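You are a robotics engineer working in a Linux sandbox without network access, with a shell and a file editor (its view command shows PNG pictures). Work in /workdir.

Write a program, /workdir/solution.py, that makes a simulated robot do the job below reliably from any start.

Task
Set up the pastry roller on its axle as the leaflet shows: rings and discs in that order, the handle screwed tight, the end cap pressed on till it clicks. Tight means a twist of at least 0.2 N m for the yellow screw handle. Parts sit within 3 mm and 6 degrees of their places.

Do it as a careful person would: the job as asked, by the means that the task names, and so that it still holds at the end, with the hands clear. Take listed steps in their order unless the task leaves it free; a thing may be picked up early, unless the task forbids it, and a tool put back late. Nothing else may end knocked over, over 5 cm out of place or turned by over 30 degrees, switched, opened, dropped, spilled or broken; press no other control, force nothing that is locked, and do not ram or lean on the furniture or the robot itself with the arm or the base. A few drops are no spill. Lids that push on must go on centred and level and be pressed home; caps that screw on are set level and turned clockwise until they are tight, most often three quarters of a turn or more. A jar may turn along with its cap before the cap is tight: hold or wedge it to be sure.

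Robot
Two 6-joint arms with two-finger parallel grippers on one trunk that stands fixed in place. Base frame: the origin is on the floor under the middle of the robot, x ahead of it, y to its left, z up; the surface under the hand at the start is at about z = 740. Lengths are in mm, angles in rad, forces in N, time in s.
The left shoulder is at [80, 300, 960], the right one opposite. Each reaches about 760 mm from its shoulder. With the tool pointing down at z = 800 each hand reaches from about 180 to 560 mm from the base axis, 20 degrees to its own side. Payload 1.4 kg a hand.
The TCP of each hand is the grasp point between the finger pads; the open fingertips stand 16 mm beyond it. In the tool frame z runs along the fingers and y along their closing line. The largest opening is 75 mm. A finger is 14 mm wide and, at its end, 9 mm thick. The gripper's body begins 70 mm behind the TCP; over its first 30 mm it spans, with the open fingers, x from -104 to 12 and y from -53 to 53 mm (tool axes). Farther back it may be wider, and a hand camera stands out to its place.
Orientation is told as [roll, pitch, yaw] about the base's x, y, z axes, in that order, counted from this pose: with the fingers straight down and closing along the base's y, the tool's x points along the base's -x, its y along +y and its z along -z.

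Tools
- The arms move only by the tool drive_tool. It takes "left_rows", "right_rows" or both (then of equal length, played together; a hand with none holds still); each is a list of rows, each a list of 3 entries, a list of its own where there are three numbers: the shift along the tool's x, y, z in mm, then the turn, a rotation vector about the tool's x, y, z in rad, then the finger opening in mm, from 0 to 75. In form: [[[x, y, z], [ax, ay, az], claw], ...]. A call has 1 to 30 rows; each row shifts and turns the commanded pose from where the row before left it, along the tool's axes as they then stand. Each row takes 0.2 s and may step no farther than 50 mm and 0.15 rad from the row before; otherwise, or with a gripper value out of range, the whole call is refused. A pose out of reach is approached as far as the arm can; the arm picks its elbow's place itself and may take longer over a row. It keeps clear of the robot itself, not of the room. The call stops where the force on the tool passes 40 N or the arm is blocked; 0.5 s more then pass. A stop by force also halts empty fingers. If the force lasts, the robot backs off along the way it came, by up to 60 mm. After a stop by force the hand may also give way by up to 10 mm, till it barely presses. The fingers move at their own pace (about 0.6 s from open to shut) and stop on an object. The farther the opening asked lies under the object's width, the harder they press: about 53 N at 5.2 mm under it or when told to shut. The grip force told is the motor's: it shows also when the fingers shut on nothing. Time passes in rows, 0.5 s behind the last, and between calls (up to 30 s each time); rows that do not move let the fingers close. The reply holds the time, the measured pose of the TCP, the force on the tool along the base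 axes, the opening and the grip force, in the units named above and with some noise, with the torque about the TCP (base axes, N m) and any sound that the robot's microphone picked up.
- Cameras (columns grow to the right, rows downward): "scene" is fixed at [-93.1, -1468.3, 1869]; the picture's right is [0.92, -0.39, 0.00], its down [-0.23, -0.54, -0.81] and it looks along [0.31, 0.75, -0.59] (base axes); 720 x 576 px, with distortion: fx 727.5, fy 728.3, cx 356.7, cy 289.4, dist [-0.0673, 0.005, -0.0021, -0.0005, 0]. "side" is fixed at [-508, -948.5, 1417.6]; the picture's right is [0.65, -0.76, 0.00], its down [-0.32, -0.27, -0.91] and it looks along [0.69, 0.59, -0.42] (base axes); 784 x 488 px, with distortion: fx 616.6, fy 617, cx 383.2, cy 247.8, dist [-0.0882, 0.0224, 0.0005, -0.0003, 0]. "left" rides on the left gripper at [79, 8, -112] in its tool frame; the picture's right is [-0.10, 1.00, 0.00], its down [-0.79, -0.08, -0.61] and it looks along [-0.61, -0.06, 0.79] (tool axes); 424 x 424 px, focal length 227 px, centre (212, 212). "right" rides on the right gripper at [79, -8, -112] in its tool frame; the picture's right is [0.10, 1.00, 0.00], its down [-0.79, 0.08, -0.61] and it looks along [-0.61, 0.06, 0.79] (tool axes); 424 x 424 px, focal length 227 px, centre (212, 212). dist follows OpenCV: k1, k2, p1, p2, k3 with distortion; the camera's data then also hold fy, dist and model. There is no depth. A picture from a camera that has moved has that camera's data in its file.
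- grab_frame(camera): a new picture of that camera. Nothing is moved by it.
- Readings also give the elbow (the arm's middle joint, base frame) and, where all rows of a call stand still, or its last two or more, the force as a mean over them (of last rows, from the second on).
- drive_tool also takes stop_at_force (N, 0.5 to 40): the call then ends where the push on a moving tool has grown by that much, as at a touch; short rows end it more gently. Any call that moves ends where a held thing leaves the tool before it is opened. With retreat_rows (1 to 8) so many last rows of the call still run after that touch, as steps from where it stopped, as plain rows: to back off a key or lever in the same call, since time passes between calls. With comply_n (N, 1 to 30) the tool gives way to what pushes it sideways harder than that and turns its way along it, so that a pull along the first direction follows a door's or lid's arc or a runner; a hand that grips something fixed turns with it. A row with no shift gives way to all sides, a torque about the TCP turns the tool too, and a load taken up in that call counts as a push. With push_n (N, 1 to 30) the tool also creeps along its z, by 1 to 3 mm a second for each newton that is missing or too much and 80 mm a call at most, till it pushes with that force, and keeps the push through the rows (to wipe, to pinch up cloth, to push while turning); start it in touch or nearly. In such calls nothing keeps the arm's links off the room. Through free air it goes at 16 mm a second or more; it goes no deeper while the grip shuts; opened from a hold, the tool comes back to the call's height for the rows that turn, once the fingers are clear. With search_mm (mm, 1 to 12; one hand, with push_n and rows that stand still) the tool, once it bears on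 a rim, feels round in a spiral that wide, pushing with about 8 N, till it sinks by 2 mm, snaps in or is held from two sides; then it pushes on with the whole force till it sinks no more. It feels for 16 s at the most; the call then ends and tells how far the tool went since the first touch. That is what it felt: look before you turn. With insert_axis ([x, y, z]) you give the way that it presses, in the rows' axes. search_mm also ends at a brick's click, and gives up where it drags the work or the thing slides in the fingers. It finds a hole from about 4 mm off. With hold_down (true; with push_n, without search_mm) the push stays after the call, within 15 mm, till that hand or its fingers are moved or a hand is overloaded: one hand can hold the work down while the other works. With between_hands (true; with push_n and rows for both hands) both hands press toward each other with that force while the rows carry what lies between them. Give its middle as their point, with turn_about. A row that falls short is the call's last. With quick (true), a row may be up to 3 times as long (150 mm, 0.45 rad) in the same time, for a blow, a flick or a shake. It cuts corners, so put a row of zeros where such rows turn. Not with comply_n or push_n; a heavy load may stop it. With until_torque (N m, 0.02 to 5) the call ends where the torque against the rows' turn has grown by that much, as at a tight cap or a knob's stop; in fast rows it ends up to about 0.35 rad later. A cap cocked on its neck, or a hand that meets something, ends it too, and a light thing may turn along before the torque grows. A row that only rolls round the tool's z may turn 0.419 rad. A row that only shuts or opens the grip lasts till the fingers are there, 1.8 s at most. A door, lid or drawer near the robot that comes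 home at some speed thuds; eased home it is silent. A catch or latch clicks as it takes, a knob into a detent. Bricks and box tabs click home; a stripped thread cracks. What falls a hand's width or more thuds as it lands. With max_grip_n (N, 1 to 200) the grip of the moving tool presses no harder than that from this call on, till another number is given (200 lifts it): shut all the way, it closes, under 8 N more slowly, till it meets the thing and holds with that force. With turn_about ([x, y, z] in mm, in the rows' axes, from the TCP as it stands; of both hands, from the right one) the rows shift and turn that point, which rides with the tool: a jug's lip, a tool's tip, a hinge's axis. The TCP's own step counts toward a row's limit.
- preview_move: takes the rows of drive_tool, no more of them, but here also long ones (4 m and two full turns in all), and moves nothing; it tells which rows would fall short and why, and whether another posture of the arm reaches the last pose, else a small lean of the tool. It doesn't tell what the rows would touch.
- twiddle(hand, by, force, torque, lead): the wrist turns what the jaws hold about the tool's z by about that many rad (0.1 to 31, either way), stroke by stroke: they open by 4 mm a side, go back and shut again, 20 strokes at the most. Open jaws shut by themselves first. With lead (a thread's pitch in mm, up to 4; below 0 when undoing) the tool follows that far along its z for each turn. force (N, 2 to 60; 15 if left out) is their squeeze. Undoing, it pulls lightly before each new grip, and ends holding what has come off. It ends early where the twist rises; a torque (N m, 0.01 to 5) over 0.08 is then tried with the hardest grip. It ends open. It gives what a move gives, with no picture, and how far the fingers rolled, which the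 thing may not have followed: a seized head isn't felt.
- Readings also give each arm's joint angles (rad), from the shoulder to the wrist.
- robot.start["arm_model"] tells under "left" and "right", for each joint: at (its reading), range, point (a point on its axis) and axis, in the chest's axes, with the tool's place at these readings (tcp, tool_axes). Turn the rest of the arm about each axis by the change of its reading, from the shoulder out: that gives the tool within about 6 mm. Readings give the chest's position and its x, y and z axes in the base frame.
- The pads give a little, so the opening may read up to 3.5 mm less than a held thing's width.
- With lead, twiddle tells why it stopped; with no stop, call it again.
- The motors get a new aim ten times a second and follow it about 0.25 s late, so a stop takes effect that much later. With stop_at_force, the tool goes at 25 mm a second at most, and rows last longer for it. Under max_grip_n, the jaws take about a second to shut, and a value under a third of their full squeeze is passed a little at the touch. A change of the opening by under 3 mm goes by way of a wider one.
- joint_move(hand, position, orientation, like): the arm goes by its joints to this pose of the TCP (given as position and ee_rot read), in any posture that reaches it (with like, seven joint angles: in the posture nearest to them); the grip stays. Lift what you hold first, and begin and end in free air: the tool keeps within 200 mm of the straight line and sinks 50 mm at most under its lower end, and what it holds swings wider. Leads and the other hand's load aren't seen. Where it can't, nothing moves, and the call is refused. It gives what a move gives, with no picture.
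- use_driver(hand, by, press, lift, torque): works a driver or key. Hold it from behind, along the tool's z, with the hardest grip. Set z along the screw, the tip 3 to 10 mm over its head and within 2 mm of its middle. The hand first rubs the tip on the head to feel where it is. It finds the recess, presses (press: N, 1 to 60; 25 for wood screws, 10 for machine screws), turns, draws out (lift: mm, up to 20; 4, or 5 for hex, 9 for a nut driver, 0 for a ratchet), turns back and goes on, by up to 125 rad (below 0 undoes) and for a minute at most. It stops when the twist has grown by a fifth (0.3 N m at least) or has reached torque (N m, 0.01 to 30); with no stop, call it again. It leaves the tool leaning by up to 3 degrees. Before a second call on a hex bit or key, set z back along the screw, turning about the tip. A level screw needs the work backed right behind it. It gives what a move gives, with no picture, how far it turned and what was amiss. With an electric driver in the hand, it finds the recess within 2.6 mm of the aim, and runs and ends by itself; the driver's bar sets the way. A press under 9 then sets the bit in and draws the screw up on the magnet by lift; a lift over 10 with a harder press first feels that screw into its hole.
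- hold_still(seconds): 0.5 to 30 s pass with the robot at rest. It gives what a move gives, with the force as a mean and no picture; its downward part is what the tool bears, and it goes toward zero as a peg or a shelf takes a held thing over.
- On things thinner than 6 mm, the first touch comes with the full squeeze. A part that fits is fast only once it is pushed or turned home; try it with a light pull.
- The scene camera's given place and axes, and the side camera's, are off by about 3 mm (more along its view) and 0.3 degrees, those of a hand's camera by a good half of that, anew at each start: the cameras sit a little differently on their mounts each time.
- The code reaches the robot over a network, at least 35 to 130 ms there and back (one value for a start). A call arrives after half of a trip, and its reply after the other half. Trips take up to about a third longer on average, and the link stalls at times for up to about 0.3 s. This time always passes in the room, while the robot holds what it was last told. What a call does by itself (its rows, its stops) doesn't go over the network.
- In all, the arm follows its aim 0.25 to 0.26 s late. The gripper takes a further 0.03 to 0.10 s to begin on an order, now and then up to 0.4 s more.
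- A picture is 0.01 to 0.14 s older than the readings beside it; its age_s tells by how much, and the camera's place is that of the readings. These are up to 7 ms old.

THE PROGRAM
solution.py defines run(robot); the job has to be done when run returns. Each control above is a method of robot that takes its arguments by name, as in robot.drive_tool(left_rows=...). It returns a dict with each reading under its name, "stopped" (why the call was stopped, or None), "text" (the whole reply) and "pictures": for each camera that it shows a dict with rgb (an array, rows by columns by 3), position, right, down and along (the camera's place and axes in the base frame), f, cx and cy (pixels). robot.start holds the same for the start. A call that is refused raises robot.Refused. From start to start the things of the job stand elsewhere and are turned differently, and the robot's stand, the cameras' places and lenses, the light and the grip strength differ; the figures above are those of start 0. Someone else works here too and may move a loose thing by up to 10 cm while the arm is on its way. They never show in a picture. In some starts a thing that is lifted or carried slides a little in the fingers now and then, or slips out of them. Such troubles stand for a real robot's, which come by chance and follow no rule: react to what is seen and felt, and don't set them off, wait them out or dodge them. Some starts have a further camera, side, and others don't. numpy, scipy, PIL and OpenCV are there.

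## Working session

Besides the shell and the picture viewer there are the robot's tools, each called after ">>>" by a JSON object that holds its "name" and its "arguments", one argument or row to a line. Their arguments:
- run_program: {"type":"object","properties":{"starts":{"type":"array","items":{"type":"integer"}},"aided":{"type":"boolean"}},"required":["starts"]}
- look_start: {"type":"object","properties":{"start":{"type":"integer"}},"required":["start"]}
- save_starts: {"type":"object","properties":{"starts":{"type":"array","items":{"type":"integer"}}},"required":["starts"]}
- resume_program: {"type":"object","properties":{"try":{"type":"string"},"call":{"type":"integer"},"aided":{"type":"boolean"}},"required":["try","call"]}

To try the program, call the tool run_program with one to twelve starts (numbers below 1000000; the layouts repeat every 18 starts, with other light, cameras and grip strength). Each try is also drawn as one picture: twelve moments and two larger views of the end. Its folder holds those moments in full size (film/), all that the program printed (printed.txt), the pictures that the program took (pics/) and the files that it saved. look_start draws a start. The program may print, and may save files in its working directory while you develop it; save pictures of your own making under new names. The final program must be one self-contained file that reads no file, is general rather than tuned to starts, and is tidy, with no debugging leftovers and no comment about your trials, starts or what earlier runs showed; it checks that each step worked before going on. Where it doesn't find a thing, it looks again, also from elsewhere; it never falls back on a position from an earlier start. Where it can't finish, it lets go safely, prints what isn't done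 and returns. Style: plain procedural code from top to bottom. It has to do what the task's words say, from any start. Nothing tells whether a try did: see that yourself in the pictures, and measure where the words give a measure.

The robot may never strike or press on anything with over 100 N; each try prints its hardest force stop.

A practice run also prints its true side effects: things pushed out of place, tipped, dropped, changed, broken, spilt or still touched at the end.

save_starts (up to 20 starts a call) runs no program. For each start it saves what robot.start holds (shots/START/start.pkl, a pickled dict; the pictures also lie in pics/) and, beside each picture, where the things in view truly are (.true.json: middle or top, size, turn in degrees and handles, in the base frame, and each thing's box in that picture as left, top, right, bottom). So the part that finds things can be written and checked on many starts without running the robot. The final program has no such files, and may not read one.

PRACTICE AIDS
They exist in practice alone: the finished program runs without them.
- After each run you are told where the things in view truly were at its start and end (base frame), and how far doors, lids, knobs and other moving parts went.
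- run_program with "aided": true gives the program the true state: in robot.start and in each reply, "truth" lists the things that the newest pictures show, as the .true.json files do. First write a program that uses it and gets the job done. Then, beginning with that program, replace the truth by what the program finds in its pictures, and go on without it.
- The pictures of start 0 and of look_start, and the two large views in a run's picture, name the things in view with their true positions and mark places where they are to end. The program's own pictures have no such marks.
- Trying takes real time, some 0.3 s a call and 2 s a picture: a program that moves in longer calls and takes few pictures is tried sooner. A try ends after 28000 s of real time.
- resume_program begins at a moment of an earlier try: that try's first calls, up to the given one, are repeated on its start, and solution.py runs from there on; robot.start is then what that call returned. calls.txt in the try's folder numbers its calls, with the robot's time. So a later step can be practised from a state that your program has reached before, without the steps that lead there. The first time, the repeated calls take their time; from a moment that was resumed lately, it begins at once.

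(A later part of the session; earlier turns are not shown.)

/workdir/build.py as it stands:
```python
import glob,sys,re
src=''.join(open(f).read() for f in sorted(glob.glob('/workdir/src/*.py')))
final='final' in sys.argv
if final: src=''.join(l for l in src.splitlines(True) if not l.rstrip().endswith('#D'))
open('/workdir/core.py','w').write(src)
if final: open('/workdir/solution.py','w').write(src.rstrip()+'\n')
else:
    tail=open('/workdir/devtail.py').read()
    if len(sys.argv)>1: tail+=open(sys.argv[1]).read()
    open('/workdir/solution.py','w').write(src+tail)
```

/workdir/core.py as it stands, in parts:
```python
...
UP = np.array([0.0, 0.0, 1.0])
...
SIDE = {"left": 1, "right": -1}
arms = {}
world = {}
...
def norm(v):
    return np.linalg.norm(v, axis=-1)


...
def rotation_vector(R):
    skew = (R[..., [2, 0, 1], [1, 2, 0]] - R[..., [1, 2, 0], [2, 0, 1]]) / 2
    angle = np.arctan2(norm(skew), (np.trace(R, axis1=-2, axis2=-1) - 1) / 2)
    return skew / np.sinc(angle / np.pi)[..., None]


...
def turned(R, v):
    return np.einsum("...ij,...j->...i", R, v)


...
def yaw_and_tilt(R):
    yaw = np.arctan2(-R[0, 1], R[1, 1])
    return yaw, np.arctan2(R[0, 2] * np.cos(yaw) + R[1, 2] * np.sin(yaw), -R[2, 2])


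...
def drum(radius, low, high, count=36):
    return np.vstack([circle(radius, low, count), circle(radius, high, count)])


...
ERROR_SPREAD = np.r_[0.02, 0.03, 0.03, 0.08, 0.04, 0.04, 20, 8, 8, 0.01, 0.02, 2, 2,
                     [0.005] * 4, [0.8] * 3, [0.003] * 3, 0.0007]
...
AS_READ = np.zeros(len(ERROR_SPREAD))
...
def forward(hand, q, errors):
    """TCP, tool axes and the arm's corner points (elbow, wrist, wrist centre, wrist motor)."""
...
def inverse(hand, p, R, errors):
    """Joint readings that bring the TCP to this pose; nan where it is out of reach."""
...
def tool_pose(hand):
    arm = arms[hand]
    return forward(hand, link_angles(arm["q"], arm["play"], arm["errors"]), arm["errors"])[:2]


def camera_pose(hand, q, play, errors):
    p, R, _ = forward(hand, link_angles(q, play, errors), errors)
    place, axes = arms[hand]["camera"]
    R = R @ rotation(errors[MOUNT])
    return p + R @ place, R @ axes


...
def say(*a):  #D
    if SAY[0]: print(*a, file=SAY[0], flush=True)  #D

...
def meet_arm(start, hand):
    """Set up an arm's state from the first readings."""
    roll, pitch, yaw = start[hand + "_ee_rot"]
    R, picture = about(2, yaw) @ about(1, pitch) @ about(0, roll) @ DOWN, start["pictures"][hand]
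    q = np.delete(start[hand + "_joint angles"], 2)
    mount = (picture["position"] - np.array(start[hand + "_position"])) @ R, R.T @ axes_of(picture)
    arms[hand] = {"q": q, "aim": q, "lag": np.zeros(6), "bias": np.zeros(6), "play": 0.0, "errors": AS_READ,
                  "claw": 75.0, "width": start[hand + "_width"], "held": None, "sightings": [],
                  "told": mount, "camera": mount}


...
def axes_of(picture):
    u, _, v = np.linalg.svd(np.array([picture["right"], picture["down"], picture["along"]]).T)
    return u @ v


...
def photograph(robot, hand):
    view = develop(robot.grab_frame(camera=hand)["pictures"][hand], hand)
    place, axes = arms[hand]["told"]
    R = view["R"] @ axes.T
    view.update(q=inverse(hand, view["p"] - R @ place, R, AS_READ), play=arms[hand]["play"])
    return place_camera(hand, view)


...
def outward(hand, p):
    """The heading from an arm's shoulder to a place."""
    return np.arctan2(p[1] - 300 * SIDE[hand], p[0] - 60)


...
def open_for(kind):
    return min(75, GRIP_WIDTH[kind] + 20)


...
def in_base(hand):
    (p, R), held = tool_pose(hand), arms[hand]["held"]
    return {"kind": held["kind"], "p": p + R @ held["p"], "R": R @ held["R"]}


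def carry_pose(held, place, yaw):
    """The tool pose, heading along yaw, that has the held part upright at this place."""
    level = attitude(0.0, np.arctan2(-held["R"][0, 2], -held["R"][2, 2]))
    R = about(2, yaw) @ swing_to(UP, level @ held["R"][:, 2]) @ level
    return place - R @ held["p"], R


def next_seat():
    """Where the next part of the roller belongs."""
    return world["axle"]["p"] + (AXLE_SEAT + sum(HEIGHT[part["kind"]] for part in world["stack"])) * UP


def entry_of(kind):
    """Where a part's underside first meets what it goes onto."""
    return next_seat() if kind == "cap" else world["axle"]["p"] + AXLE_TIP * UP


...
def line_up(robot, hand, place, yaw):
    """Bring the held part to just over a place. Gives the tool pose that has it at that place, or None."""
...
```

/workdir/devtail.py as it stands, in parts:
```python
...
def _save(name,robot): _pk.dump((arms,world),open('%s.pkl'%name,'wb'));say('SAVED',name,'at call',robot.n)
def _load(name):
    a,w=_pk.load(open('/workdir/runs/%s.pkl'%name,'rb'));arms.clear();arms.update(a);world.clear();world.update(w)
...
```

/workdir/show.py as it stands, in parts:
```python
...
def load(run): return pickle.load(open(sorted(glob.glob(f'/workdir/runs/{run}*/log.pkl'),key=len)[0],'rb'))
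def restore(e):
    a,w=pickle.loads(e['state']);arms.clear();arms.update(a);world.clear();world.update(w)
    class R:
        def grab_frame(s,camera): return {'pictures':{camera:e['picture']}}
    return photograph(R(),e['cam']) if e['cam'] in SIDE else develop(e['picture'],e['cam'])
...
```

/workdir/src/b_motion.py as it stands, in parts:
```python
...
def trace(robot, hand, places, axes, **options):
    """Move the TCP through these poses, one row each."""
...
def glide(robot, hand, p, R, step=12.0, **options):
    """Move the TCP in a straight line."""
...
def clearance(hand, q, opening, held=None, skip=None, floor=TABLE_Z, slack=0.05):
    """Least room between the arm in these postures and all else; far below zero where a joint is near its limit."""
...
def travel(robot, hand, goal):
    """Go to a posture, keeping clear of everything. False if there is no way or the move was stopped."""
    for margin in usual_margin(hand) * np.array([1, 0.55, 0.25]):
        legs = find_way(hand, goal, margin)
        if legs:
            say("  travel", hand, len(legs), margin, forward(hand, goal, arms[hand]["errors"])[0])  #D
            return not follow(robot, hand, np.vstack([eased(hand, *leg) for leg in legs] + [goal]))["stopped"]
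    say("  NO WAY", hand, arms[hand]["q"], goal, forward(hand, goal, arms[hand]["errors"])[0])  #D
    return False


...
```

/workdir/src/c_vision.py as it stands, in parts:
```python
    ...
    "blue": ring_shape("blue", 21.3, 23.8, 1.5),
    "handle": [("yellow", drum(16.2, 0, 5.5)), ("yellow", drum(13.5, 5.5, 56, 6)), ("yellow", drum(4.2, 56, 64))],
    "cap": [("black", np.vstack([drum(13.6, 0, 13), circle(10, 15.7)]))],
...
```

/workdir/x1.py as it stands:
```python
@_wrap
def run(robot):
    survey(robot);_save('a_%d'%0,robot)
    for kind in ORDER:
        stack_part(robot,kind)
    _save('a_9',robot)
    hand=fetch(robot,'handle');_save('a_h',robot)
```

```bash
cd /workdir; python3 - <<'E'
p='src/c_vision.py';s=open(p).read()
s=s.replace('''    "handle": [("yellow", drum(16.2, 0, 5.5)), ("yellow", drum(13.5, 5.5, 56, 6)), ("yellow", drum(4.2, 56, 64))],''','''    "handle": [("yellow", np.vstack([drum(16.2, 0, 6), drum(17, 0.8, 5.2)])),
               ("yellow", drum(13.9, 6, 57, 6)), ("yellow", drum(4.5, 57, 64))],''')
open(p,'w').write(s)
E
python3 build.py x1.py; cat > t25.py <<'E'
from show import *
for r in ('010_start0','010_start3','010_start15'):
    L=load(r);D=[]
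    for e in L['log']:
        h=e['cam']
        if h not in SIDE: continue
        v=restore(e);a=arms[h];d=forward(h,v['q'],AS_READ)[0]-forward(h,a['q'],AS_READ)[0];m=forward(h,a['aim'],AS_READ)[0]-forward(h,a['q'],AS_READ)[0]
        D.append(np.r_[e['n'],d,m,e['picture'].get('age_s',-1),a['q'][1]])
    D=np.array(D);print(r,'median',np.median(norm(D[:,1:4])));print(np.round(np.vstack([D[np.argsort(-norm(D[:,1:4]))[:4]],D[-2:]]),2))
print(e['picture'].keys())
E
python3 t25.py
```

```text
010_start0 median 0.8341018614007769
[[206.     1.07   0.33   1.45  -5.34   4.45 -13.49   0.05   1.14]
 [155.     0.55   1.4   -0.59   5.7   -0.03   4.09   0.03   0.13]
 [ 95.    -1.55  -0.07  -0.23   3.87   1.39   4.37   0.04   0.12]
 [115.    -1.31  -0.31  -0.77   6.37   1.67  10.97   0.02   0.81]
 [206.     1.07   0.33   1.45  -5.34   4.45 -13.49   0.05   1.14]
 [212.     0.01   0.     0.19   6.82  -2.18  15.6    0.05   1.13]]
010_start3 median 1.0061601020208917
[[ 48.    -1.13   1.06   0.99  -4.35   1.4   -6.27   0.05   0.85]
 [  9.    -1.65   0.5    0.46   1.74   0.98  -0.64   0.03   0.63]
 [ 50.    -0.61   1.33   0.95  -3.78   1.85  -6.96   0.05   0.86]
 [296.    -1.38   0.89   0.52   1.58   4.6   -2.28   0.04   0.91]
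 [296.    -1.38   0.89   0.52   1.58   4.6   -2.28   0.04   0.91]
 [303.    -1.39   0.98   0.04   5.07   0.23  14.04   0.02   0.92]]
010_start15 median 0.9593978504363521
[[199.     1.34   1.23  -0.46   0.46  -1.11  10.55   0.06   0.62]
 [ 19.    -0.12   1.45   1.13  -0.89   2.34  -2.95   0.08   0.73]
 [ 27.     1.     0.84   1.28   2.03  -1.54  -4.19   0.07   0.89]
 [ 48.     0.8    1.11   1.11  -0.11   5.24  -0.84   0.1    0.58]
 [272.     0.38   0.09   0.07  -1.94   2.96  -6.06   0.08   0.76]
 [280.     1.01   0.34  -0.07   6.24  -2.57  16.8    0.07   0.79]]
dict_keys(['position', 'right', 'down', 'along', 'f', 'cx', 'cy', 'age_s', 'rgb'])
```

```bash
cd /workdir; cat > t26.py <<'E'
from show import *
for r in ('010_start0','010_start3','010_start15','010_start1'):
    L=load(r);fa,fw=L['state'];E=[]
    for e in L['log']:
        if e['cam'] in SIDE:
            a=pickle.loads(e['state'])[0][e['cam']];pl,ax=a['told'];R=axes_of(e['picture'])@ax.T
            E.append((e['cam'],inverse(e['cam'],np.array(e['picture']['position'])-R@pl,R,AS_READ),a['aim']))
    arms.update(fa);world.update(fw)
    for h in SIDE:
        S=fa[h]['sightings']
        if len(S)<10: continue
        q,play,p,R,axle,W=map(np.array,zip(*S));aim=np.array([min((x for x in E if x[0]==h),key=lambda x:norm(x[1]-k))[2] for k in q]);lag=aim-q
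        anchor=fw['axle']['p'][:2]
        for mode in ('none','lag','sign'):
            F={'none':0*lag,'lag':lag*0.3,'sign':np.tanh(lag/0.003)*0.003}[mode]
            def mis(x):
                mp,mR=camera_pose(h,q-F*x[26:],play,x[2:26]*ERROR_SPREAD)
                return np.r_[turned(W,np.c_[mp-p,rotation_vector(mR@np.swapaxes(R,1,2)),anchor+10*x[:2]-axle]).ravel(),x]
            o=least_squares(mis,np.r_[0,0,fa[h]['errors']/ERROR_SPREAD,np.zeros(6)],loss='soft_l1',f_scale=2)
            sd=np.sqrt(np.diag(np.linalg.inv(o.jac.T@o.jac)))
            print(r[4:],h,len(S),mode,'cost %.0f'%o.cost,o.x[26:] if mode!='none' else o.x[2:26],sd[26:] if mode=='sign' else '')
E
python3 t26.py | sed 's/  */ /g'
```

```text
start0 right 27 none cost 180 [-0.71 -0.2 0.15 -1.4 -0.18 -1.31 -1.11 0.12 0.26 0.04 -0.52 -0.47 0.06 1.33 0.62 0.4 -0.21 -0. -0.89 -0.36 0.36 1.06 0.05 -0.41] 
start0 right 27 lag cost 170 [ 0.66 -0.16 -0.12 -0.26 0.82 0.3 ] 
start0 right 27 sign cost 171 [ 0.34 -0.14 -0.15 -0.22 0.7 0.29] [0.21 0.15 0.11 0.17 0.19 0.2 ]
start3 left 25 none cost 130 [ 1.05 -0.39 -0.12 0.08 1.58 -1.29 0.5 -0.68 -0.46 0.08 -0.35 0.11 -0.01 1.41 1.06 0.21 -1.94 -1.81 -0.58 -0.82 0.46 0.32 0.17 0.76] 
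start3 left 25 lag cost 122 [ 1. 0.19 0.05 -0.2 0.57 -0.02] 
start3 left 25 sign cost 120 [ 0.52 0.46 -0.34 -0.11 0.55 0.02] [0.21 0.14 0.21 0.25 0.28 0.26]
start3 right 19 none cost 276 [-0.2 -0.1 -0.54 -0.67 -0.61 2.74 -0.38 -0.71 0.22 -1.39 -0.01 -1.9 -1.71 0.41 -0.15 0.09 -1.06 0.34 -0.34 0.67 1.58 -0.09 0.18 1.43] 
start3 right 19 lag cost 260 [ 1.1 0.23 0.25 -0.07 1.14 0.46] 
start3 right 19 sign cost 255 [ 0.86 0.29 0.21 -0.18 1.26 0.33] [0.28 0.16 0.14 0.19 0.25 0.23]
start15 left 18 none cost 98 [-0.31 0.44 0.04 0.13 -0.69 -0.06 -0.06 -0.54 -0.4 0.2 -1.02 -0.2 -0.36 0.52 -0.26 -0.63 -2.18 -1.03 -2.01 -1.16 1.03 1.53 0.24 0.23] 
start15 left 18 lag cost 85 [0.06 0.16 0.22 0.84 0.75 0.3 ] 
start15 left 18 sign cost 92 [ 0.31 -0.07 -0.06 0.32 0.48 0.34] [0.34 0.27 0.27 0.28 0.21 0.25]
start15 right 23 none cost 189 [ 0.32 0.76 -0.58 0.21 0.53 -0.27 -0.1 -0.87 -0.17 -0.05 -1.1 -0.7 -0.33 0.7 -0.13 0.49 -1.6 0.55 1.07 0.33 0.01 1.81 -0.18 -0.32] 
start15 right 23 lag cost 178 [ 0.3 0.17 0.09 -0.16 0.98 0.33] 
start15 right 23 sign cost 177 [ 0.04 0.09 -0.1 -0.62 0.77 0.26] [0.22 0.1 0.16 0.37 0.17 0.21]
start1 left 18 none cost 65 [ 0.18 0.23 0.02 0.39 -0.43 0.39 0.42 0.52 -0.27 0.4 -0.76 -0.41 0.2 1.27 0.45 0.15 -2.37 -0.35 0.61 -1.31 -0.82 0.55 -0.13 0.78] 
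start1 left 18 lag cost 60 [ 0.54 -0.04 0.3 0.52 0.61 0.11] 
start1 left 18 sign cost 61 [ 0.24 -0.16 0.31 0.55 0.31 0.14] [0.2 0.22 0.27 0.27 0.23 0.23]
start1 right 17 none cost 135 [-0.43 0.38 -0.35 0.04 -0.19 0.1 -0.24 0.27 -0.37 0.05 -1.24 -0.32 0.16 1.31 0.32 1.77 -1.12 0.09 -0.98 -0.59 -0.27 1.59 0.15 0.01] 
start1 right 17 lag cost 128 [0.57 0.23 0.2 0.27 0.54 0.35] 
start1 right 17 sign cost 130 [0.37 0.2 0.09 0.17 0.45 0.2 ] [0.25 0.19 0.13 0.16 0.19 0.23]
```

```bash
cd /workdir; python3 - <<'E'
p='src/b_motion.py';s=open(p).read()
s=s.replace("for leg in legs] + [goal]))","for leg in legs] + [goal] * 3))")
open(p,'w').write(s)
E
cat > src/g_screwing.py <<'E'


# ---------------------------------------------------------------- handle and cap

def widest_stroke(hand, held):
    """The headings (first, last) of the widest clockwise stroke, in sixths of a turn, that the arm has room for."""
    tip = entry_of("handle")
    yaws, room = outward(hand, tip) + np.radians(np.arange(-100, 101, 5)), 99
    for place in (tip + 22 * UP, next_seat()):
        q = inverse(hand, *carry_pose(held, place, yaws), arms[hand]["errors"])
        room = np.minimum(room, clearance(hand, q, open_for("handle"), slack=0.1))
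    for steps in (24, 12, 6):
        starts = [k for k in range(steps, len(yaws)) if room[k - steps:k + 1].min() > 4]
        if starts:
            first = starts[len(starts) // 2]
            return yaws[first], yaws[first - steps]
    return None


def swing(robot, hand, held, place, first, last, **options):
    """Turn the hand about a part's axis, from one heading to another."""
    yaws = np.linspace(first, last, int(abs(last - first) / 0.09) + 2)[1:]
    return trace(robot, hand, *carry_pose(held, place, yaws), **options)
E
cat > x2.py <<'E'
def T(robot,h,tag):
    robot.grab_frame(camera='scene');r=robot.last;t=r['truth'];t=t['things'] if isinstance(t,dict) else t
    say(tag,[(x['name'][-6:],x['centre'],x['yaw'],x['tilt']) for x in t if 'handle' in x['name'] or 'cap' in x['name']])
def S(h,held,tag):
    a=arms[h];p,R=tool_pose(h);say(tag,'base',p+R@held['p']-entry_of('handle'),'yaw %.1f'%np.degrees(yaw_and_tilt(R)[0]),'F',a['force'],'T',a['torque'],'lag',(a['aim']-a['q'])*1000,a['width'])
@_wrap
def run(robot):
    _load('010_start0/a_h');h='right';arm=arms[h]
    first,last=widest_stroke(h,arm['held']);say(np.degrees([first,last]))
    tip=entry_of('handle');p,R=line_up(robot,h,tip,first);held=arm['held'];photograph(robot,h);_save('b0',robot)
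    for d in (0,3,6,9):
        glide(robot,h,p-d*UP,R,step=3,push=0);S(h,held,'down %d'%d)
    photograph(robot,h);T(robot,h,'set')
    z=in_base(h)['p'][2]
    mid=(first+last)/2
    r=swing(robot,h,held,np.r_[tip[:2],z],first,mid,push=4,until_torque=0.5);S(h,held,'half');say(r['text'],list(r));T(robot,h,'half')
    r=swing(robot,h,held,np.r_[tip[:2],z],mid,last,push=4,until_torque=0.5);S(h,held,'full');T(robot,h,'full');photograph(robot,h);_save('b1',robot)
E
python3 build.py x2.py
```

```text
(no output)
```

>>> {"name": "resume_program", "arguments": {
  "try": "010_start0",
  "call": 212,
  "aided": true
}}

```text
start 0: the program ran to its end; ended at 397 s after 19 calls; force stops 0; side effects: roller handle is still touched; picture: runs/011_start0/film.png
truly, at the start (base frame, mm): white guide ring middle [401.0, -313.0, 761.0], turned -94.0 degrees; yellow fluted disc middle [328.0, -135.0, 761.0], turned -94.0 degrees; orange ribbed ring middle [521.0, -450.0, 749.0], turned -167.0 degrees; yellow fluted disc middle [407.0, -227.0, 761.0], turned -94.0 degrees; green dotted ring middle [475.0, -41.0, 749.0], turned 1.0 degrees; yellow fluted disc middle [487.0, -320.0, 761.0], turned -94.0 degrees; blue grooved ring middle [320.0, -406.0, 749.0], turned 18.0 degrees; yellow fluted disc middle [322.0, -221.0, 761.0], turned -94.0 degrees; white guide ring middle [500.0, -148.0, 761.0], turned -94.0 degrees; yellow screw handle middle [624.0, -367.0, 772.0], turned 151.0 degrees; black end cap middle [489.0, -537.0, 749.0], turned -15.0 degrees; roller axle middle [388.0, -432.0, 844.0], turned -90.0 degrees; clear gift box middle [383.0, 278.0, 758.0], turned -90.0 degrees; yellow pineapple cookie middle [326.0, 126.0, 757.0], turned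 -90.0 degrees; brown cocoa cookie middle [392.0, 126.0, 757.0], turned -90.0 degrees; red divider strip middle [517.0, 373.0, 760.0], turned -90.0 degrees
truly, at the end (base frame, mm): white guide ring middle [388.0, -433.0, 819.0], turned -146.0 degrees; yellow fluted disc middle [388.0, -433.0, 829.0], turned -160.0 degrees; orange ribbed ring middle [388.0, -432.0, 843.0], turned -142.0 degrees; yellow fluted disc middle [388.0, -433.0, 884.0], turned -137.0 degrees; green dotted ring middle [389.0, -433.0, 871.0], turned -55.0 degrees; yellow fluted disc middle [388.0, -433.0, 912.0], turned -70.0 degrees; blue grooved ring middle [388.0, -432.0, 898.0], turned 31.0 degrees; yellow fluted disc middle [388.0, -433.0, 857.0], turned -159.0 degrees; white guide ring middle [388.0, -433.0, 922.0], turned -78.0 degrees; yellow screw handle middle [389.0, -433.0, 967.0], turned 74.0 degrees; black end cap middle [489.0, -537.0, 749.0], turned -15.0 degrees; roller axle middle [388.0, -432.0, 844.0], turned -93.0 degrees; wooden peg board middle [406.0, -227.0, 751.0], turned -94.0 degrees; clear gift box middle [383.0, 278.0, 758.0], turned -90.0 degrees; leaflet middle [767.0, -279.0, 873.0], turned -91.0 degrees; red divider strip middle [517.0, 373.0, 760.0], turned -90.0 degrees
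```

```bash
cd /workdir; ls; ls runs; cat runs/011_start0/say.txt | cut -c1-600; cat x2.py
```

```text
__pycache__
ba.py
build.py
cal.pkl
cal.py
cal2.py
cal3.py
cmp.py
col.py
core.py
dev.py
devtail.py
fr.py
kin.py
kin0.py
lg.sh
mont.py
pics
replay.py
runs
s1.py
shots
show.py
solution.py
src
start0
t1.py
t10.py
t11.py
t12.py
t13.py
t14.py
t15.py
t16.py
t17.py
t18.py
t19.py
t2.py
t20.py
t21.py
t22.py
t23.py
t24.py
t25.py
t26.py
t3.py
t4.py
t5.py
t6.py
t7.py
t8.py
t9.py
v
vis0.py
x1.py
x2.py
002_start1
003_start0
004_start0
004_start15
004_start8
005_start2
006_start0
007_start0
008_start0
008_start3
009_start3
010_start0
010_start1
010_start15
010_start3
011_start0
[ 42.47 -77.53]
  travel right 2 22.0 [ 382.33 -444.34  995.92]
 [1] NOTE ['left_mean force: [0.18, -0.16, 0.14]', 'right_mean force: [-0.03, 0.69, -0.07]']
 [2] picture right
  hold [ 5.95  0.   34.13] [1.06 0.06 0.88] [ 0.  0. -0.] 0.73 0.73 23.1
  bearing right [ 2.73 -1.08  2.02] [-0.04  0.25  0.05] [0.91 0.47]
  refit 28 [-1.55  0.64 -0.85  0.05  0.52  0.91  0.69  0.22] rms 1.55
 [4] picture right
  hold [ 7.    0.06 35.01] [0.06 0.05 0.08] [-0.  0.  0.] 0.76 0.76 23.1
   settle [ 1.3  -0.4   2.34]
   settle [ 0.01 -0.66  1.76]
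   settle [-0.35  0.55 -0.02]
 [8] picture right
SAVED b0 at call 8
down 0 base [-0.33  0.26 -1.36] yaw 42.4 F [0.4 0.1 0.9] T [ 0.04  0.03 -0.02] lag [-0.94  6.7   0.29 -3.22 -8.35  2.55] 23.1
down 3 base [-0.08  0.1  -4.32] yaw 42.5 F [ 0.   1.  -1.1] T [ 0.01  0.06 -0.03] lag [-1.04  8.78  3.08 -5.06 -9.17 -0.09] 23.1
down 6 base [ 0.41 -0.16 -4.26] yaw 42.5 F [0.6 0.7 0.6] T [ 0.    0.05 -0.02] lag [ -1.12   6.75  14.7  -14.86  -9.59   3.1 ] 23.1
down 9 base [ 2.13  1.51 -6.11] yaw 42.4 F [ 1.2 -2.3  5.1] T [-0.02  0.09  0.05] lag [ -1.19   5.53  19.14 -15.62   1.2    0.93] 23.1
 [13] picture right
 [14] picture scene
set [('handle', [389.0, -431.0, 967.0], -166.0, 0), ('nd cap', [489.0, -537.0, 749.0], -15.0, 0)]
half base [ 0.76 -0.55 -7.21] yaw -17.2 F [ 1.4 -1.2  5. ] T [ 0.06 -0.04  0.11] lag [ 8.99  4.35 15.57  6.24 10.68 14.02] 23.1
clock: 394.0
left_position: [210.9, 457.8, 1070.6]
left_ee_rot: [0.005, -0.358, 0.807]
left_wrist_force: [-0.5, 0.2, 0.5]
left_ft_torque: [0.04, 0.01, 0.02]
left_width: 75.0
left_gripper_force: 0.0
left_joint angles: [-0.803, -0.295, 0.0, 1.705, 1.374, 1.578, 0.003]
left_elbow: [22.3, 259.6, 1214.6]
right_position: [383.1, -419.2, 958.0]
right_ee_rot: [0.023, -0.381, -0.344]
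right_wrist_force: [1.4, -1.2, 5.0]
right_ft_torque: [0.06, -0.04, 0.11]
right_width: 23.1
right_gripper_force: 52.7
right_joint angles: [-0.367, 0.096, 0.0, 1.817, 0.85, 1.539, -0.021]
right_elbow: [101.8, -315.1, 1222.2]
right joints allow a turn about the tool's z of: [2.094, -2.094]
chest position: [-0.0, 0.0, 960.0]
chest axes: [[1.0, 0.0, 0.0001], [0.0, 1.0, 0.0], [-0.0001, 0.0, 1.0]] ['stopped', 'text', 'clock', 'left_position', 'left_ee_rot', 'left_wrist_force', 'left_ft_torque', 'left_width', 'left_gripper_force', 'left_joint angles', 'left_elbow', 'right_position', 'right_ee_rot', 'right_wrist_force', 'right_ft_torque', 'right_width', 'right_gripper_force', 'right_joint angles', 'right_elbow', "right joints allow a turn about the tool's z of", 'chest position', 'chest axes', 'truth', 'pictures']
 [16] picture scene
half [('handle', [389.0, -432.0, 967.0], 134.0, 0), ('nd cap', [489.0, -537.0, 749.0], -15.0, 0)]
full base [-0.42 -1.43 -7.18] yaw -77.3 F [-3.2  0.2  2.7] T [-0.15 -0.04  0.02] lag [  7.74  27.21  -0.52  12.61 -11.89  16.19] 23.1
 [18] picture scene
full [('handle', [389.0, -433.0, 967.0], 74.0, 0), ('nd cap', [489.0, -537.0, 749.0], -15.0, 0)]
 [19] picture right
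SAVED b1 at call 19
calls 19 real 47.28257489204407 cpu 2.662759684
def T(robot,h,tag):
    robot.grab_frame(camera='scene');r=robot.last;t=r['truth'];t=t['things'] if isinstance(t,dict) else t
    say(tag,[(x['name'][-6:],x['centre'],x['yaw'],x['tilt']) for x in t if 'handle' in x['name'] or 'cap' in x['name']])
def S(h,held,tag):
    a=arms[h];p,R=tool_pose(h);say(tag,'base',p+R@held['p']-entry_of('handle'),'yaw %.1f'%np.degrees(yaw_and_tilt(R)[0]),'F',a['force'],'T',a['torque'],'lag',(a['aim']-a['q'])*1000,a['width'])
@_wrap
def run(robot):
    _load('010_start0/a_h');h='right';arm=arms[h]
    first,last=widest_stroke(h,arm['held']);say(np.degrees([first,last]))
    tip=entry_of('handle');p,R=line_up(robot,h,tip,first);held=arm['held'];photograph(robot,h);_save('b0',robot)
    for d in (0,3,6,9):
        glide(robot,h,p-d*UP,R,step=3,push=0);S(h,held,'down %d'%d)
    photograph(robot,h);T(robot,h,'set')
    z=in_base(h)['p'][2]
    mid=(first+last)/2
    r=swing(robot,h,held,np.r_[tip[:2],z],first,mid,push=4,until_torque=0.5);S(h,held,'half');say(r['text'],list(r));T(robot,h,'half')
    r=swing(robot,h,held,np.r_[tip[:2],z],mid,last,push=4,until_torque=0.5);S(h,held,'full');T(robot,h,'full');photograph(robot,h);_save('b1',robot)
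```

```bash
cd /workdir; wc -l src/*.py; cat src/a_geometry.py src/a_zdev.py src/b_motion.py
```

```text
  175 src/a_geometry.py
    4 src/a_zdev.py
  232 src/b_motion.py
  245 src/c_vision.py
  205 src/d_survey.py
  180 src/e_looking.py
  424 src/f_handling.py
   23 src/g_screwing.py
   21 src/h_job.py
 1509 total
"""Set up the pastry roller: rings and discs on the axle, handle screwed tight, end cap clicked on.

Lengths are in mm and angles in rad, in the robot's base frame.
"""
import cv2
import numpy as np
from scipy.optimize import least_squares

TABLE_Z = 740.0
ORDER = ["white", "disc", "orange", "disc", "green", "disc", "blue", "disc", "white"]
NAMES = {"white": "white guide ring", "disc": "fluted disc", "orange": "orange ring", "green": "green ring",
         "blue": "blue ring", "handle": "screw handle", "cap": "end cap"}
HEIGHT = {"white": 10, "disc": 10, "orange": 18, "green": 18, "blue": 18, "handle": 64, "cap": 17.5}
RADIUS = {"white": 28, "disc": 26.5, "orange": 24, "green": 24, "blue": 24, "handle": 17, "cap": 14}
BOARD_HALF, BOARD_TOP, PEG_PITCH, PEG_SEAT = 122.0, 8.0, 86.0, 16.0
AXLE_SEAT, AXLE_SHOULDER, AXLE_TIP = 74.0, 186.0, 201.0
STAND = np.array([41.0, 41.0, 8.0])

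UP = np.array([0.0, 0.0, 1.0])
DOWN = np.diag([-1.0, 1.0, -1.0])
SIDE = {"left": 1, "right": -1}

arms = {}
world = {}


class Unfinished(Exception):
    """The job cannot be taken any further."""


# ---------------------------------------------------------------- geometry

def norm(v):
    return np.linalg.norm(v, axis=-1)


def wrap(angle, period=2 * np.pi):
    return (angle + period / 2) % period - period / 2


def rotation(vector):
    return cv2.Rodrigues(np.asarray(vector, float))[0]


def rotation_vector(R):
    skew = (R[..., [2, 0, 1], [1, 2, 0]] - R[..., [1, 2, 0], [2, 0, 1]]) / 2
    angle = np.arctan2(norm(skew), (np.trace(R, axis1=-2, axis2=-1) - 1) / 2)
    return skew / np.sinc(angle / np.pi)[..., None]


def about(axis, angle):
    """Rotation matrices about base axis 0, 1 or 2."""
    i, j = (axis + 1) % 3, (axis + 2) % 3
    R = np.zeros(np.shape(angle) + (3, 3))
    R[..., axis, axis] = 1
    R[..., i, i] = R[..., j, j] = np.cos(angle)
    R[..., j, i] = np.sin(angle)
    R[..., i, j] = -np.sin(angle)
    return R


def turned(R, v):
    return np.einsum("...ij,...j->...i", R, v)


def attitude(yaw, tilt):
    """Tool axes with a level closing line and the fingers leaning by tilt toward the heading yaw."""
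    return about(2, yaw) @ about(1, -tilt) @ DOWN


def yaw_and_tilt(R):
    yaw = np.arctan2(-R[0, 1], R[1, 1])
    return yaw, np.arctan2(R[0, 2] * np.cos(yaw) + R[1, 2] * np.sin(yaw), -R[2, 2])


def heading(yaw):
    return np.stack([np.cos(yaw), np.sin(yaw), 0 * yaw], -1)


def circle(radius, z, count=36):
    return radius * heading(np.arange(count) * 2 * np.pi / count) + z * UP


def drum(radius, low, high, count=36):
    return np.vstack([circle(radius, low, count), circle(radius, high, count)])


def slab(half, low, high):
    return np.array([[x, y, z] for x in (-half, half) for y in (-half, half) for z in (low, high)], float)


# ---------------------------------------------------------------- arm model

JOINT_LOW = np.array([-2.583, -1.536, 0.035, -1.536, 0.035, -2.059])
JOINT_HIGH = np.array([3.019, 2.059, 3.054, 1.536, 3.107, 2.059])
UPPER_ARM, FOREARM, FOREARM_ANGLE = 264.0, np.hypot(245, 60), np.arctan2(245, 60)
WRIST_DROP, WRIST_TO_TCP = 74.0, np.array([44.0, 0.0, 166.3])

# What sets an arm's true pose apart from its readings, and how large each term is apt to be.
OFFSETS, SHIFT, LEAN, LENGTHS = slice(0, 6), slice(6, 9), slice(9, 11), slice(11, 13)
SAG, TOOL, MOUNT, PLAY = slice(13, 17), slice(17, 20), slice(20, 23), 23
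ERROR_SPREAD = np.r_[0.02, 0.03, 0.03, 0.08, 0.04, 0.04, 20, 8, 8, 0.01, 0.02, 2, 2,
                     [0.005] * 4, [0.8] * 3, [0.003] * 3, 0.0007]
USUAL_PLAY = 0.0024
AS_READ = np.zeros(len(ERROR_SPREAD))


def arm_base(hand, errors):
    return np.array([60.0, 300.0 * SIDE[hand], 960.0]) + errors[SHIFT], rotation([*errors[LEAN], 0])


def link_pitches(q):
    fore = q[..., 1] + q[..., 2] - np.pi / 2
    return q[..., 1], fore + FOREARM_ANGLE, fore + q[..., 3] - np.pi / 2


def joint_errors(q, errors):
    upper, fore, wrist = np.sin(link_pitches(q))
    sag, zero = errors[SAG], 0 * upper
    return errors[OFFSETS] + np.stack([zero, sag[0] * upper + sag[1] * fore, sag[2] * fore,
                                       sag[3] * wrist, zero, zero], -1)


def forward(hand, q, errors):
    """TCP, tool axes and the arm's corner points (elbow, wrist, wrist centre, wrist motor)."""
    side = SIDE[hand]
    q = q + joint_errors(q, errors)
    base, lean = arm_base(hand, errors)
    plane = lean @ about(2, -side * q[..., 0])
    upper, fore, last = (plane @ about(1, pitch) for pitch in link_pitches(q))
    elbow = base + 20 * plane[..., 0] + (UPPER_ARM + errors[LENGTHS][0]) * upper[..., 2]
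    wrist = elbow + (FOREARM + errors[LENGTHS][1]) * fore[..., 2]
    centre = wrist - WRIST_DROP * last[..., 2]
    R = last @ about(0, side * (q[..., 4] - np.pi / 2)) @ about(2, side * q[..., 5]) @ DOWN
    return centre + R @ (WRIST_TO_TCP + errors[TOOL]), R, (elbow, wrist, centre, centre + 62 * last[..., 0])


def inverse(hand, p, R, errors):
    """Joint readings that bring the TCP to this pose; nan where it is out of reach."""
    side = SIDE[hand]
    base, lean = arm_base(hand, errors)
    centre = (p - R @ (WRIST_TO_TCP + errors[TOOL]) - base) @ lean
    swing = np.arctan2(centre[..., 1], centre[..., 0])
    M = about(2, -swing) @ lean.T @ R @ DOWN
    pitch = np.arctan2(M[..., 0, 2], M[..., 2, 2])
    out = norm(centre[..., :2]) - 20 + WRIST_DROP * np.sin(pitch)
    up = centre[..., 2] + WRIST_DROP * np.cos(pitch)
    a, b = np.array([UPPER_ARM, FOREARM]) + errors[LENGTHS]
    with np.errstate(invalid="ignore"):
        bend = np.arccos((out ** 2 + up ** 2 - a * a - b * b) / (2 * a * b))
    shoulder = np.arctan2(out, up) - np.arctan2(b * np.sin(bend), a + b * np.cos(bend))
    q = np.stack([-side * swing, shoulder, np.pi / 2 + bend - FOREARM_ANGLE,
                  np.pi / 2 + pitch - shoulder - bend + FOREARM_ANGLE,
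                  np.pi / 2 - side * np.arcsin(np.clip(M[..., 1, 2], -1, 1)),
                  side * np.arctan2(M[..., 1, 0], M[..., 1, 1])], -1)
    return q - joint_errors(q - joint_errors(q, errors), errors)


def link_angles(q, play, errors):
    """The first joint's link trails its motor by some play, on the side it last moved from."""
    return q - np.multiply.outer(play, np.eye(6)[0]) * (USUAL_PLAY + errors[PLAY])


def tool_pose(hand):
    arm = arms[hand]
    return forward(hand, link_angles(arm["q"], arm["play"], arm["errors"]), arm["errors"])[:2]


def camera_pose(hand, q, play, errors):
    p, R, _ = forward(hand, link_angles(q, play, errors), errors)
    place, axes = arms[hand]["camera"]
    R = R @ rotation(errors[MOUNT])
    return p + R @ place, R @ axes


np.set_printoptions(suppress=True, linewidth=220, precision=2)  #D
SAY = [None]  #D
def say(*a):  #D
    if SAY[0]: print(*a, file=SAY[0], flush=True)  #D

# ---------------------------------------------------------------- moving

FRICTION_LAG = np.array([3.4, 11, 7, 6, 6.5, 6]) / 1000
STIFFNESS = np.array([80, 90, 80, 40, 12, 12]) * 1000.0


def meet_arm(start, hand):
    """Set up an arm's state from the first readings."""
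    roll, pitch, yaw = start[hand + "_ee_rot"]
    R, picture = about(2, yaw) @ about(1, pitch) @ about(0, roll) @ DOWN, start["pictures"][hand]
    q = np.delete(start[hand + "_joint angles"], 2)
    mount = (picture["position"] - np.array(start[hand + "_position"])) @ R, R.T @ axes_of(picture)
    arms[hand] = {"q": q, "aim": q, "lag": np.zeros(6), "bias": np.zeros(6), "play": 0.0, "errors": AS_READ,
                  "claw": 75.0, "width": start[hand + "_width"], "held": None, "sightings": [],
                  "told": mount, "camera": mount}


def note(hand, reply, path=None):
    """Take in the readings after a move that went along this path of joint angles."""
    arm, q = arms[hand], np.delete(reply[hand + "_joint angles"], 2)
    swings = [q[0]] if path is None else path[:, 0] + np.linspace(1, 0, len(path), False)[::-1] * (q[0] - path[-1, 0])
    for step in np.diff([arm["q"][0], *swings]):
        arm["play"] = np.clip(arm["play"] + step / USUAL_PLAY, -1, 1)
    arm.update(q=q, width=reply[hand + "_width"], force=np.array(reply[hand + "_wrist_force"]),
               torque=np.array(reply[hand + "_ft_torque"]))
    return reply


def follow(robot, hand, path, push=None, **options):
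    """Drive through these joint angles, one row each, with each aim leading by the joint's friction.

    With push the hand is in touch with something, and the aims also lead by what presses it down so hard.
    """
    arm, aims = arms[hand], [arms[hand]["aim"]]
    for step, q in zip(np.diff([arm["q"], *path], axis=0), path):
        arm["lag"] = arm["lag"] + (np.sign(step) * FRICTION_LAG - arm["lag"]) * (1 - np.exp(-abs(step) / 0.0015))
        heights = forward(hand, q + 0.001 * np.eye(7, 6), AS_READ)[0][:, 2] * 1000
        aims.append(q + arm["bias"] + arm["lag"] - (push or 0) * (heights[:6] - heights[6]) / STIFFNESS)
    p, R, _ = forward(hand, np.array(aims), AS_READ)
    rows = [[((p[i + 1] - p[i]) @ R[i]).tolist(), rotation_vector(R[i].T @ R[i + 1]).tolist(), float(arm["claw"])]
            for i in range(len(path))]
    for first in range(0, len(rows), 30):
        reply = robot.drive_tool(**{hand + "_rows": rows[first:first + 30]}, **options)
        if "out of reach" in reply["text"]:
            reply = {**reply, "stopped": "out of reach"}
        note(hand, reply, None if reply["stopped"] else path[first:first + 30])
        if reply["stopped"] or "push_n" in options:
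            arm.update(aim=arm["q"], lag=np.zeros(6), bias=np.zeros(6))
            return reply
    arm["aim"] = aims[-1]
    if push is None:
        arm["bias"] = arm["bias"] + 0.6 * np.clip(path[-1] - arm["q"], -0.02, 0.02)
    return reply


def eased(hand, first, last):
    """Joint angles from one posture to another, starting and ending gently."""
    p, R, _ = forward(hand, np.linspace(first, last, 9), AS_READ)
    turn = max(norm(rotation_vector(R[i].T @ R[i + 1])) for i in range(8))
    count = int(8 * max(norm(np.diff(p, axis=0)).max() / 26, turn / 0.075)) + 2
    return first + (last - first) * (0.5 - 0.5 * np.cos(np.arange(1, count + 1) * np.pi / count))[:, None]


def trace(robot, hand, places, axes, **options):
    """Move the TCP through these poses, one row each."""
    arm = arms[hand]
    path = inverse(hand, places, axes, arm["errors"])
    if np.isnan(path).any():
        raise Unfinished("a move is out of the arm's reach")
    play, link = arm["play"], link_angles(arm["q"], arm["play"], arm["errors"])[0]
    for q in path:
        play, link = np.clip(play + (q[0] - link) / 0.0006, -1, 1), q[0]
        q[0] += play * (USUAL_PLAY + arm["errors"][PLAY])
    return follow(robot, hand, path, **options)


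def glide(robot, hand, p, R, step=12.0, **options):
    """Move the TCP in a straight line."""
    p0, R0 = tool_pose(hand)
    turn = rotation_vector(R @ R0.T)
    count = int(max(norm(p - p0) / step, norm(turn) / 0.06)) + 1
    shares = np.arange(1, count + 1) / count
    axes = np.array([rotation(share * turn) @ R0 for share in shares])
    return trace(robot, hand, p0 + shares[:, None] * (p - p0), axes, **options)


def settle(robot, hand, p, R, across=1.0, upright=1.2):
    """Correct for the joints' friction until the TCP rests at this pose."""
    for _ in range(8):
        miss = tool_pose(hand)[0] - p
        say("   settle", miss)  #D
        if norm(miss[:2]) < across and abs(miss[2]) < upright:
            break
        glide(robot, hand, p, R)


def set_claw(robot, hand, opening, force=200):
    arms[hand]["claw"] = opening
    rows = [[[0, 0, 0], [0, 0, 0], float(opening)]] * 2
    return note(hand, robot.drive_tool(**{hand + "_rows": rows}, max_grip_n=force))


# ---------------------------------------------------------------- keeping clear

SHELF = np.array([[-70, -425, 790], [170, 425, 850]])
MAST = np.array([-46, 0])


def hand_balls(hand, opening):
    """The gripper and its camera as balls (x, y, z, radius) in the tool frame; the first 16 are the fingertips."""
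    rows = [(11.5, -2.5, 2.5, 9, 2), (4, -7, 2.5, 9, 3), (-5, -13, 2.5, 11, 3), (-18, -24, 3, 14, 3),
            (-33, -34, 3, 18, 3), (-48, -48, 2, 22, 4), (-64, -94, 2, 24, 6)]
    balls = [[x, side * (opening + thick) / 2, z, thick / 2 + 0.5]
             for z, low, high, thick, count in rows for x in np.linspace(low, high, count) for side in (-1, 1)]
    balls += [[x, y, -87, 18] for x in np.linspace(-88, -4, 4) for y in np.linspace(-38, 38, 4)]
    balls += [[-44, 0, z, 33] for z in (-120, -150)] + [[x, 8 * SIDE[hand], -112, 11] for x in (15, 40)]
    return np.array(balls + [[79, 8 * SIDE[hand], -112, 20]], float)


def arm_balls(hand, q, opening, held=None):
    """Centres and radii of balls that cover the hand, what it holds, the wrist and the forearm."""
    p, R, (elbow, wrist, centre, motor) = forward(hand, q, arms[hand]["errors"])
    balls = hand_balls(hand, opening)
    if held:
        rim = RADIUS[held["kind"]] - 8
        points = held["p"] + drum(rim, 6, max(6, HEIGHT[held["kind"]] - 6), 6) @ held["R"].T
        balls = np.vstack([balls, np.c_[points, np.full(len(points), 8)]])
    links = [wrist + share * (elbow - wrist) for share in (0, 0.2, 0.4, 0.6)] + [centre, motor, (centre + wrist) / 2]
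    centres = np.concatenate([p[..., None, :] + balls[:, :3] @ np.swapaxes(R, -1, -2), np.stack(links, -2)], -2)
    return centres, np.r_[balls[:, 3], [38] * len(links)]


def posts(skip=None):
    """What stands on the table as upright cylinders: x, y, radius, top."""
    found = [[*part["p"][:2], RADIUS[part["kind"]], part["p"][2] + HEIGHT[part["kind"]] + 25 * norm(part["R"][:2, 2])]
             for part in world["parts"] + world["stack"] if part is not skip]
    found += [[*peg[:2], 12, peg[2] + 7] for peg in pegs()]
    if "axle" in world:
        x, y, z = world["axle"]["p"]
        found += [[x, y, 26, z + 45], [x, y, 17, z + AXLE_SEAT], [x, y, 6, z + AXLE_TIP]]
    else:
        found += [[*world["board"]["p"][:2], 400, TABLE_Z + AXLE_TIP]]
    return np.array(found)


def outside(excess):
    return norm(np.maximum(excess, 0)) + np.minimum(excess.max(-1), 0)


def clearance(hand, q, opening, held=None, skip=None, floor=TABLE_Z, slack=0.05):
    """Least room between the arm in these postures and all else; far below zero where a joint is near its limit."""
    reachable = ((q > JOINT_LOW + slack) & (q < JOINT_HIGH - slack)).all(-1) & (q[..., 2] > 0.4 + slack)
    result = np.full(reachable.shape, -99.0)
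    centres, radii = arm_balls(hand, q[reachable], opening, held)
    height = centres[..., 2]
    fingertips = np.arange(len(radii)) < 16
    room = height - floor + 20 * fingertips * (floor == TABLE_Z)
    room = np.minimum(room, np.hypot(on_map(world["from clutter"], centres), np.maximum(height - TABLE_Z - 45, 0))
                      + 99 * fingertips)
    room = np.minimum(room, outside(np.maximum(SHELF[0] - centres, centres - SHELF[1])) - 8)
    room = np.minimum(room, norm(centres[..., :2] - MAST) - 90)
    on_board = abs((centres - world["board"]["p"]) @ world["board"]["R"]) - [BOARD_HALF, BOARD_HALF, BOARD_TOP]
    room = np.minimum(room, outside(on_board) + 10 * (on_board[..., :2].max(-1) < 0) * fingertips)
    room = np.minimum(room, np.maximum(before_leaflet(centres), height - TABLE_Z - 270))
    if "axle" in world:
        room = np.minimum(room, outside(abs(from_stand(centres)) - STAND))
    room = np.minimum(room, norm(centres[..., :2] - [60, 300 * SIDE[hand]]) - 60 + np.maximum(height - 1010, 0))
    for x, y, radius, top in posts(skip):
        aside, above = np.hypot(centres[..., 0] - x, centres[..., 1] - y) - radius, height - top
        room = np.minimum(room, np.hypot(np.maximum(aside, 0), np.maximum(above, 0)))
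    other = "left" if hand == "right" else "right"
    for point in forward(other, arms[other]["q"], AS_READ)[2]:
        room = np.minimum(room, norm(centres - point) - 110)
    result[reachable] = (room - radii).min(-1)
    return result


def usual_margin(hand):
    return 22 if len(arms[hand]["sightings"]) > 2 else 50


def find_way(hand, goal, margin):
    """The shortest way to a posture, by up to two detours, that keeps this margin: a list of legs, or None."""
    arm = arms[hand]

    def room(q):
        return clearance(hand, q, max(arm["width"], arm["claw"]), arm["held"], floor=TABLE_Z + 1, slack=0.0)

    def length(first, last):
        return norm((last - first) * [450, 400, 350, 150, 120, 80])

    def passable(first, last):
        way = np.linspace(first, last, int(length(first, last) / min(14, margin)) + 2)
        needed = np.min([0 * way[:, 0] + margin] + [free - 3 + 0.12 * length(q, way) for q, free in ends], 0)
        return (room(way) >= needed).all()

    def detours(q):
        p, R, _ = forward(hand, q, arm["errors"])
        shifts = np.array([[-back, aside, up] for up in (0, 40, 90, 160, 240) for back in (0, 50, 110, 180, 260)
                           for aside in (0, -70, 70)])[1:] @ about(2, -SIDE[hand] * q[0]).T
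        options = inverse(hand, p + shifts, np.array([R] * len(shifts)), arm["errors"])
        return [q] + [option for option in options[room(options) > margin] if passable(q, option)]

    ends = [(q, room(q[None])[0]) for q in (arm["q"], goal)]
    if passable(arm["q"], goal):
        return [(arm["q"], goal)]
    arrivals = detours(goal)
    ways = [[arm["q"], a, b, goal] for a in detours(arm["q"]) for b in arrivals]
    for way in sorted(ways, key=lambda way: sum(map(length, way, way[1:])))[:400]:
        if passable(way[1], way[2]):
            return [(first, last) for first, last in zip(way, way[1:]) if first is not last]
    return None


def travel(robot, hand, goal):
    """Go to a posture, keeping clear of everything. False if there is no way or the move was stopped."""
    for margin in usual_margin(hand) * np.array([1, 0.55, 0.25]):
        legs = find_way(hand, goal, margin)
        if legs:
            say("  travel", hand, len(legs), margin, forward(hand, goal, arms[hand]["errors"])[0])  #D
            return not follow(robot, hand, np.vstack([eased(hand, *leg) for leg in legs] + [goal] * 3))["stopped"]
    say("  NO WAY", hand, arms[hand]["q"], goal, forward(hand, goal, arms[hand]["errors"])[0])  #D
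    return False


def park(robot, hand):
    """Swing an arm out to its own side, clear of the work and of the fixed cameras' view."""
    yaw = 0.8 * SIDE[hand]
    p = np.array([60, 300 * SIDE[hand], 1070]) + 220 * heading(np.float64(yaw))
    return travel(robot, hand, inverse(hand, p, attitude(yaw, 0.35), AS_READ))
```

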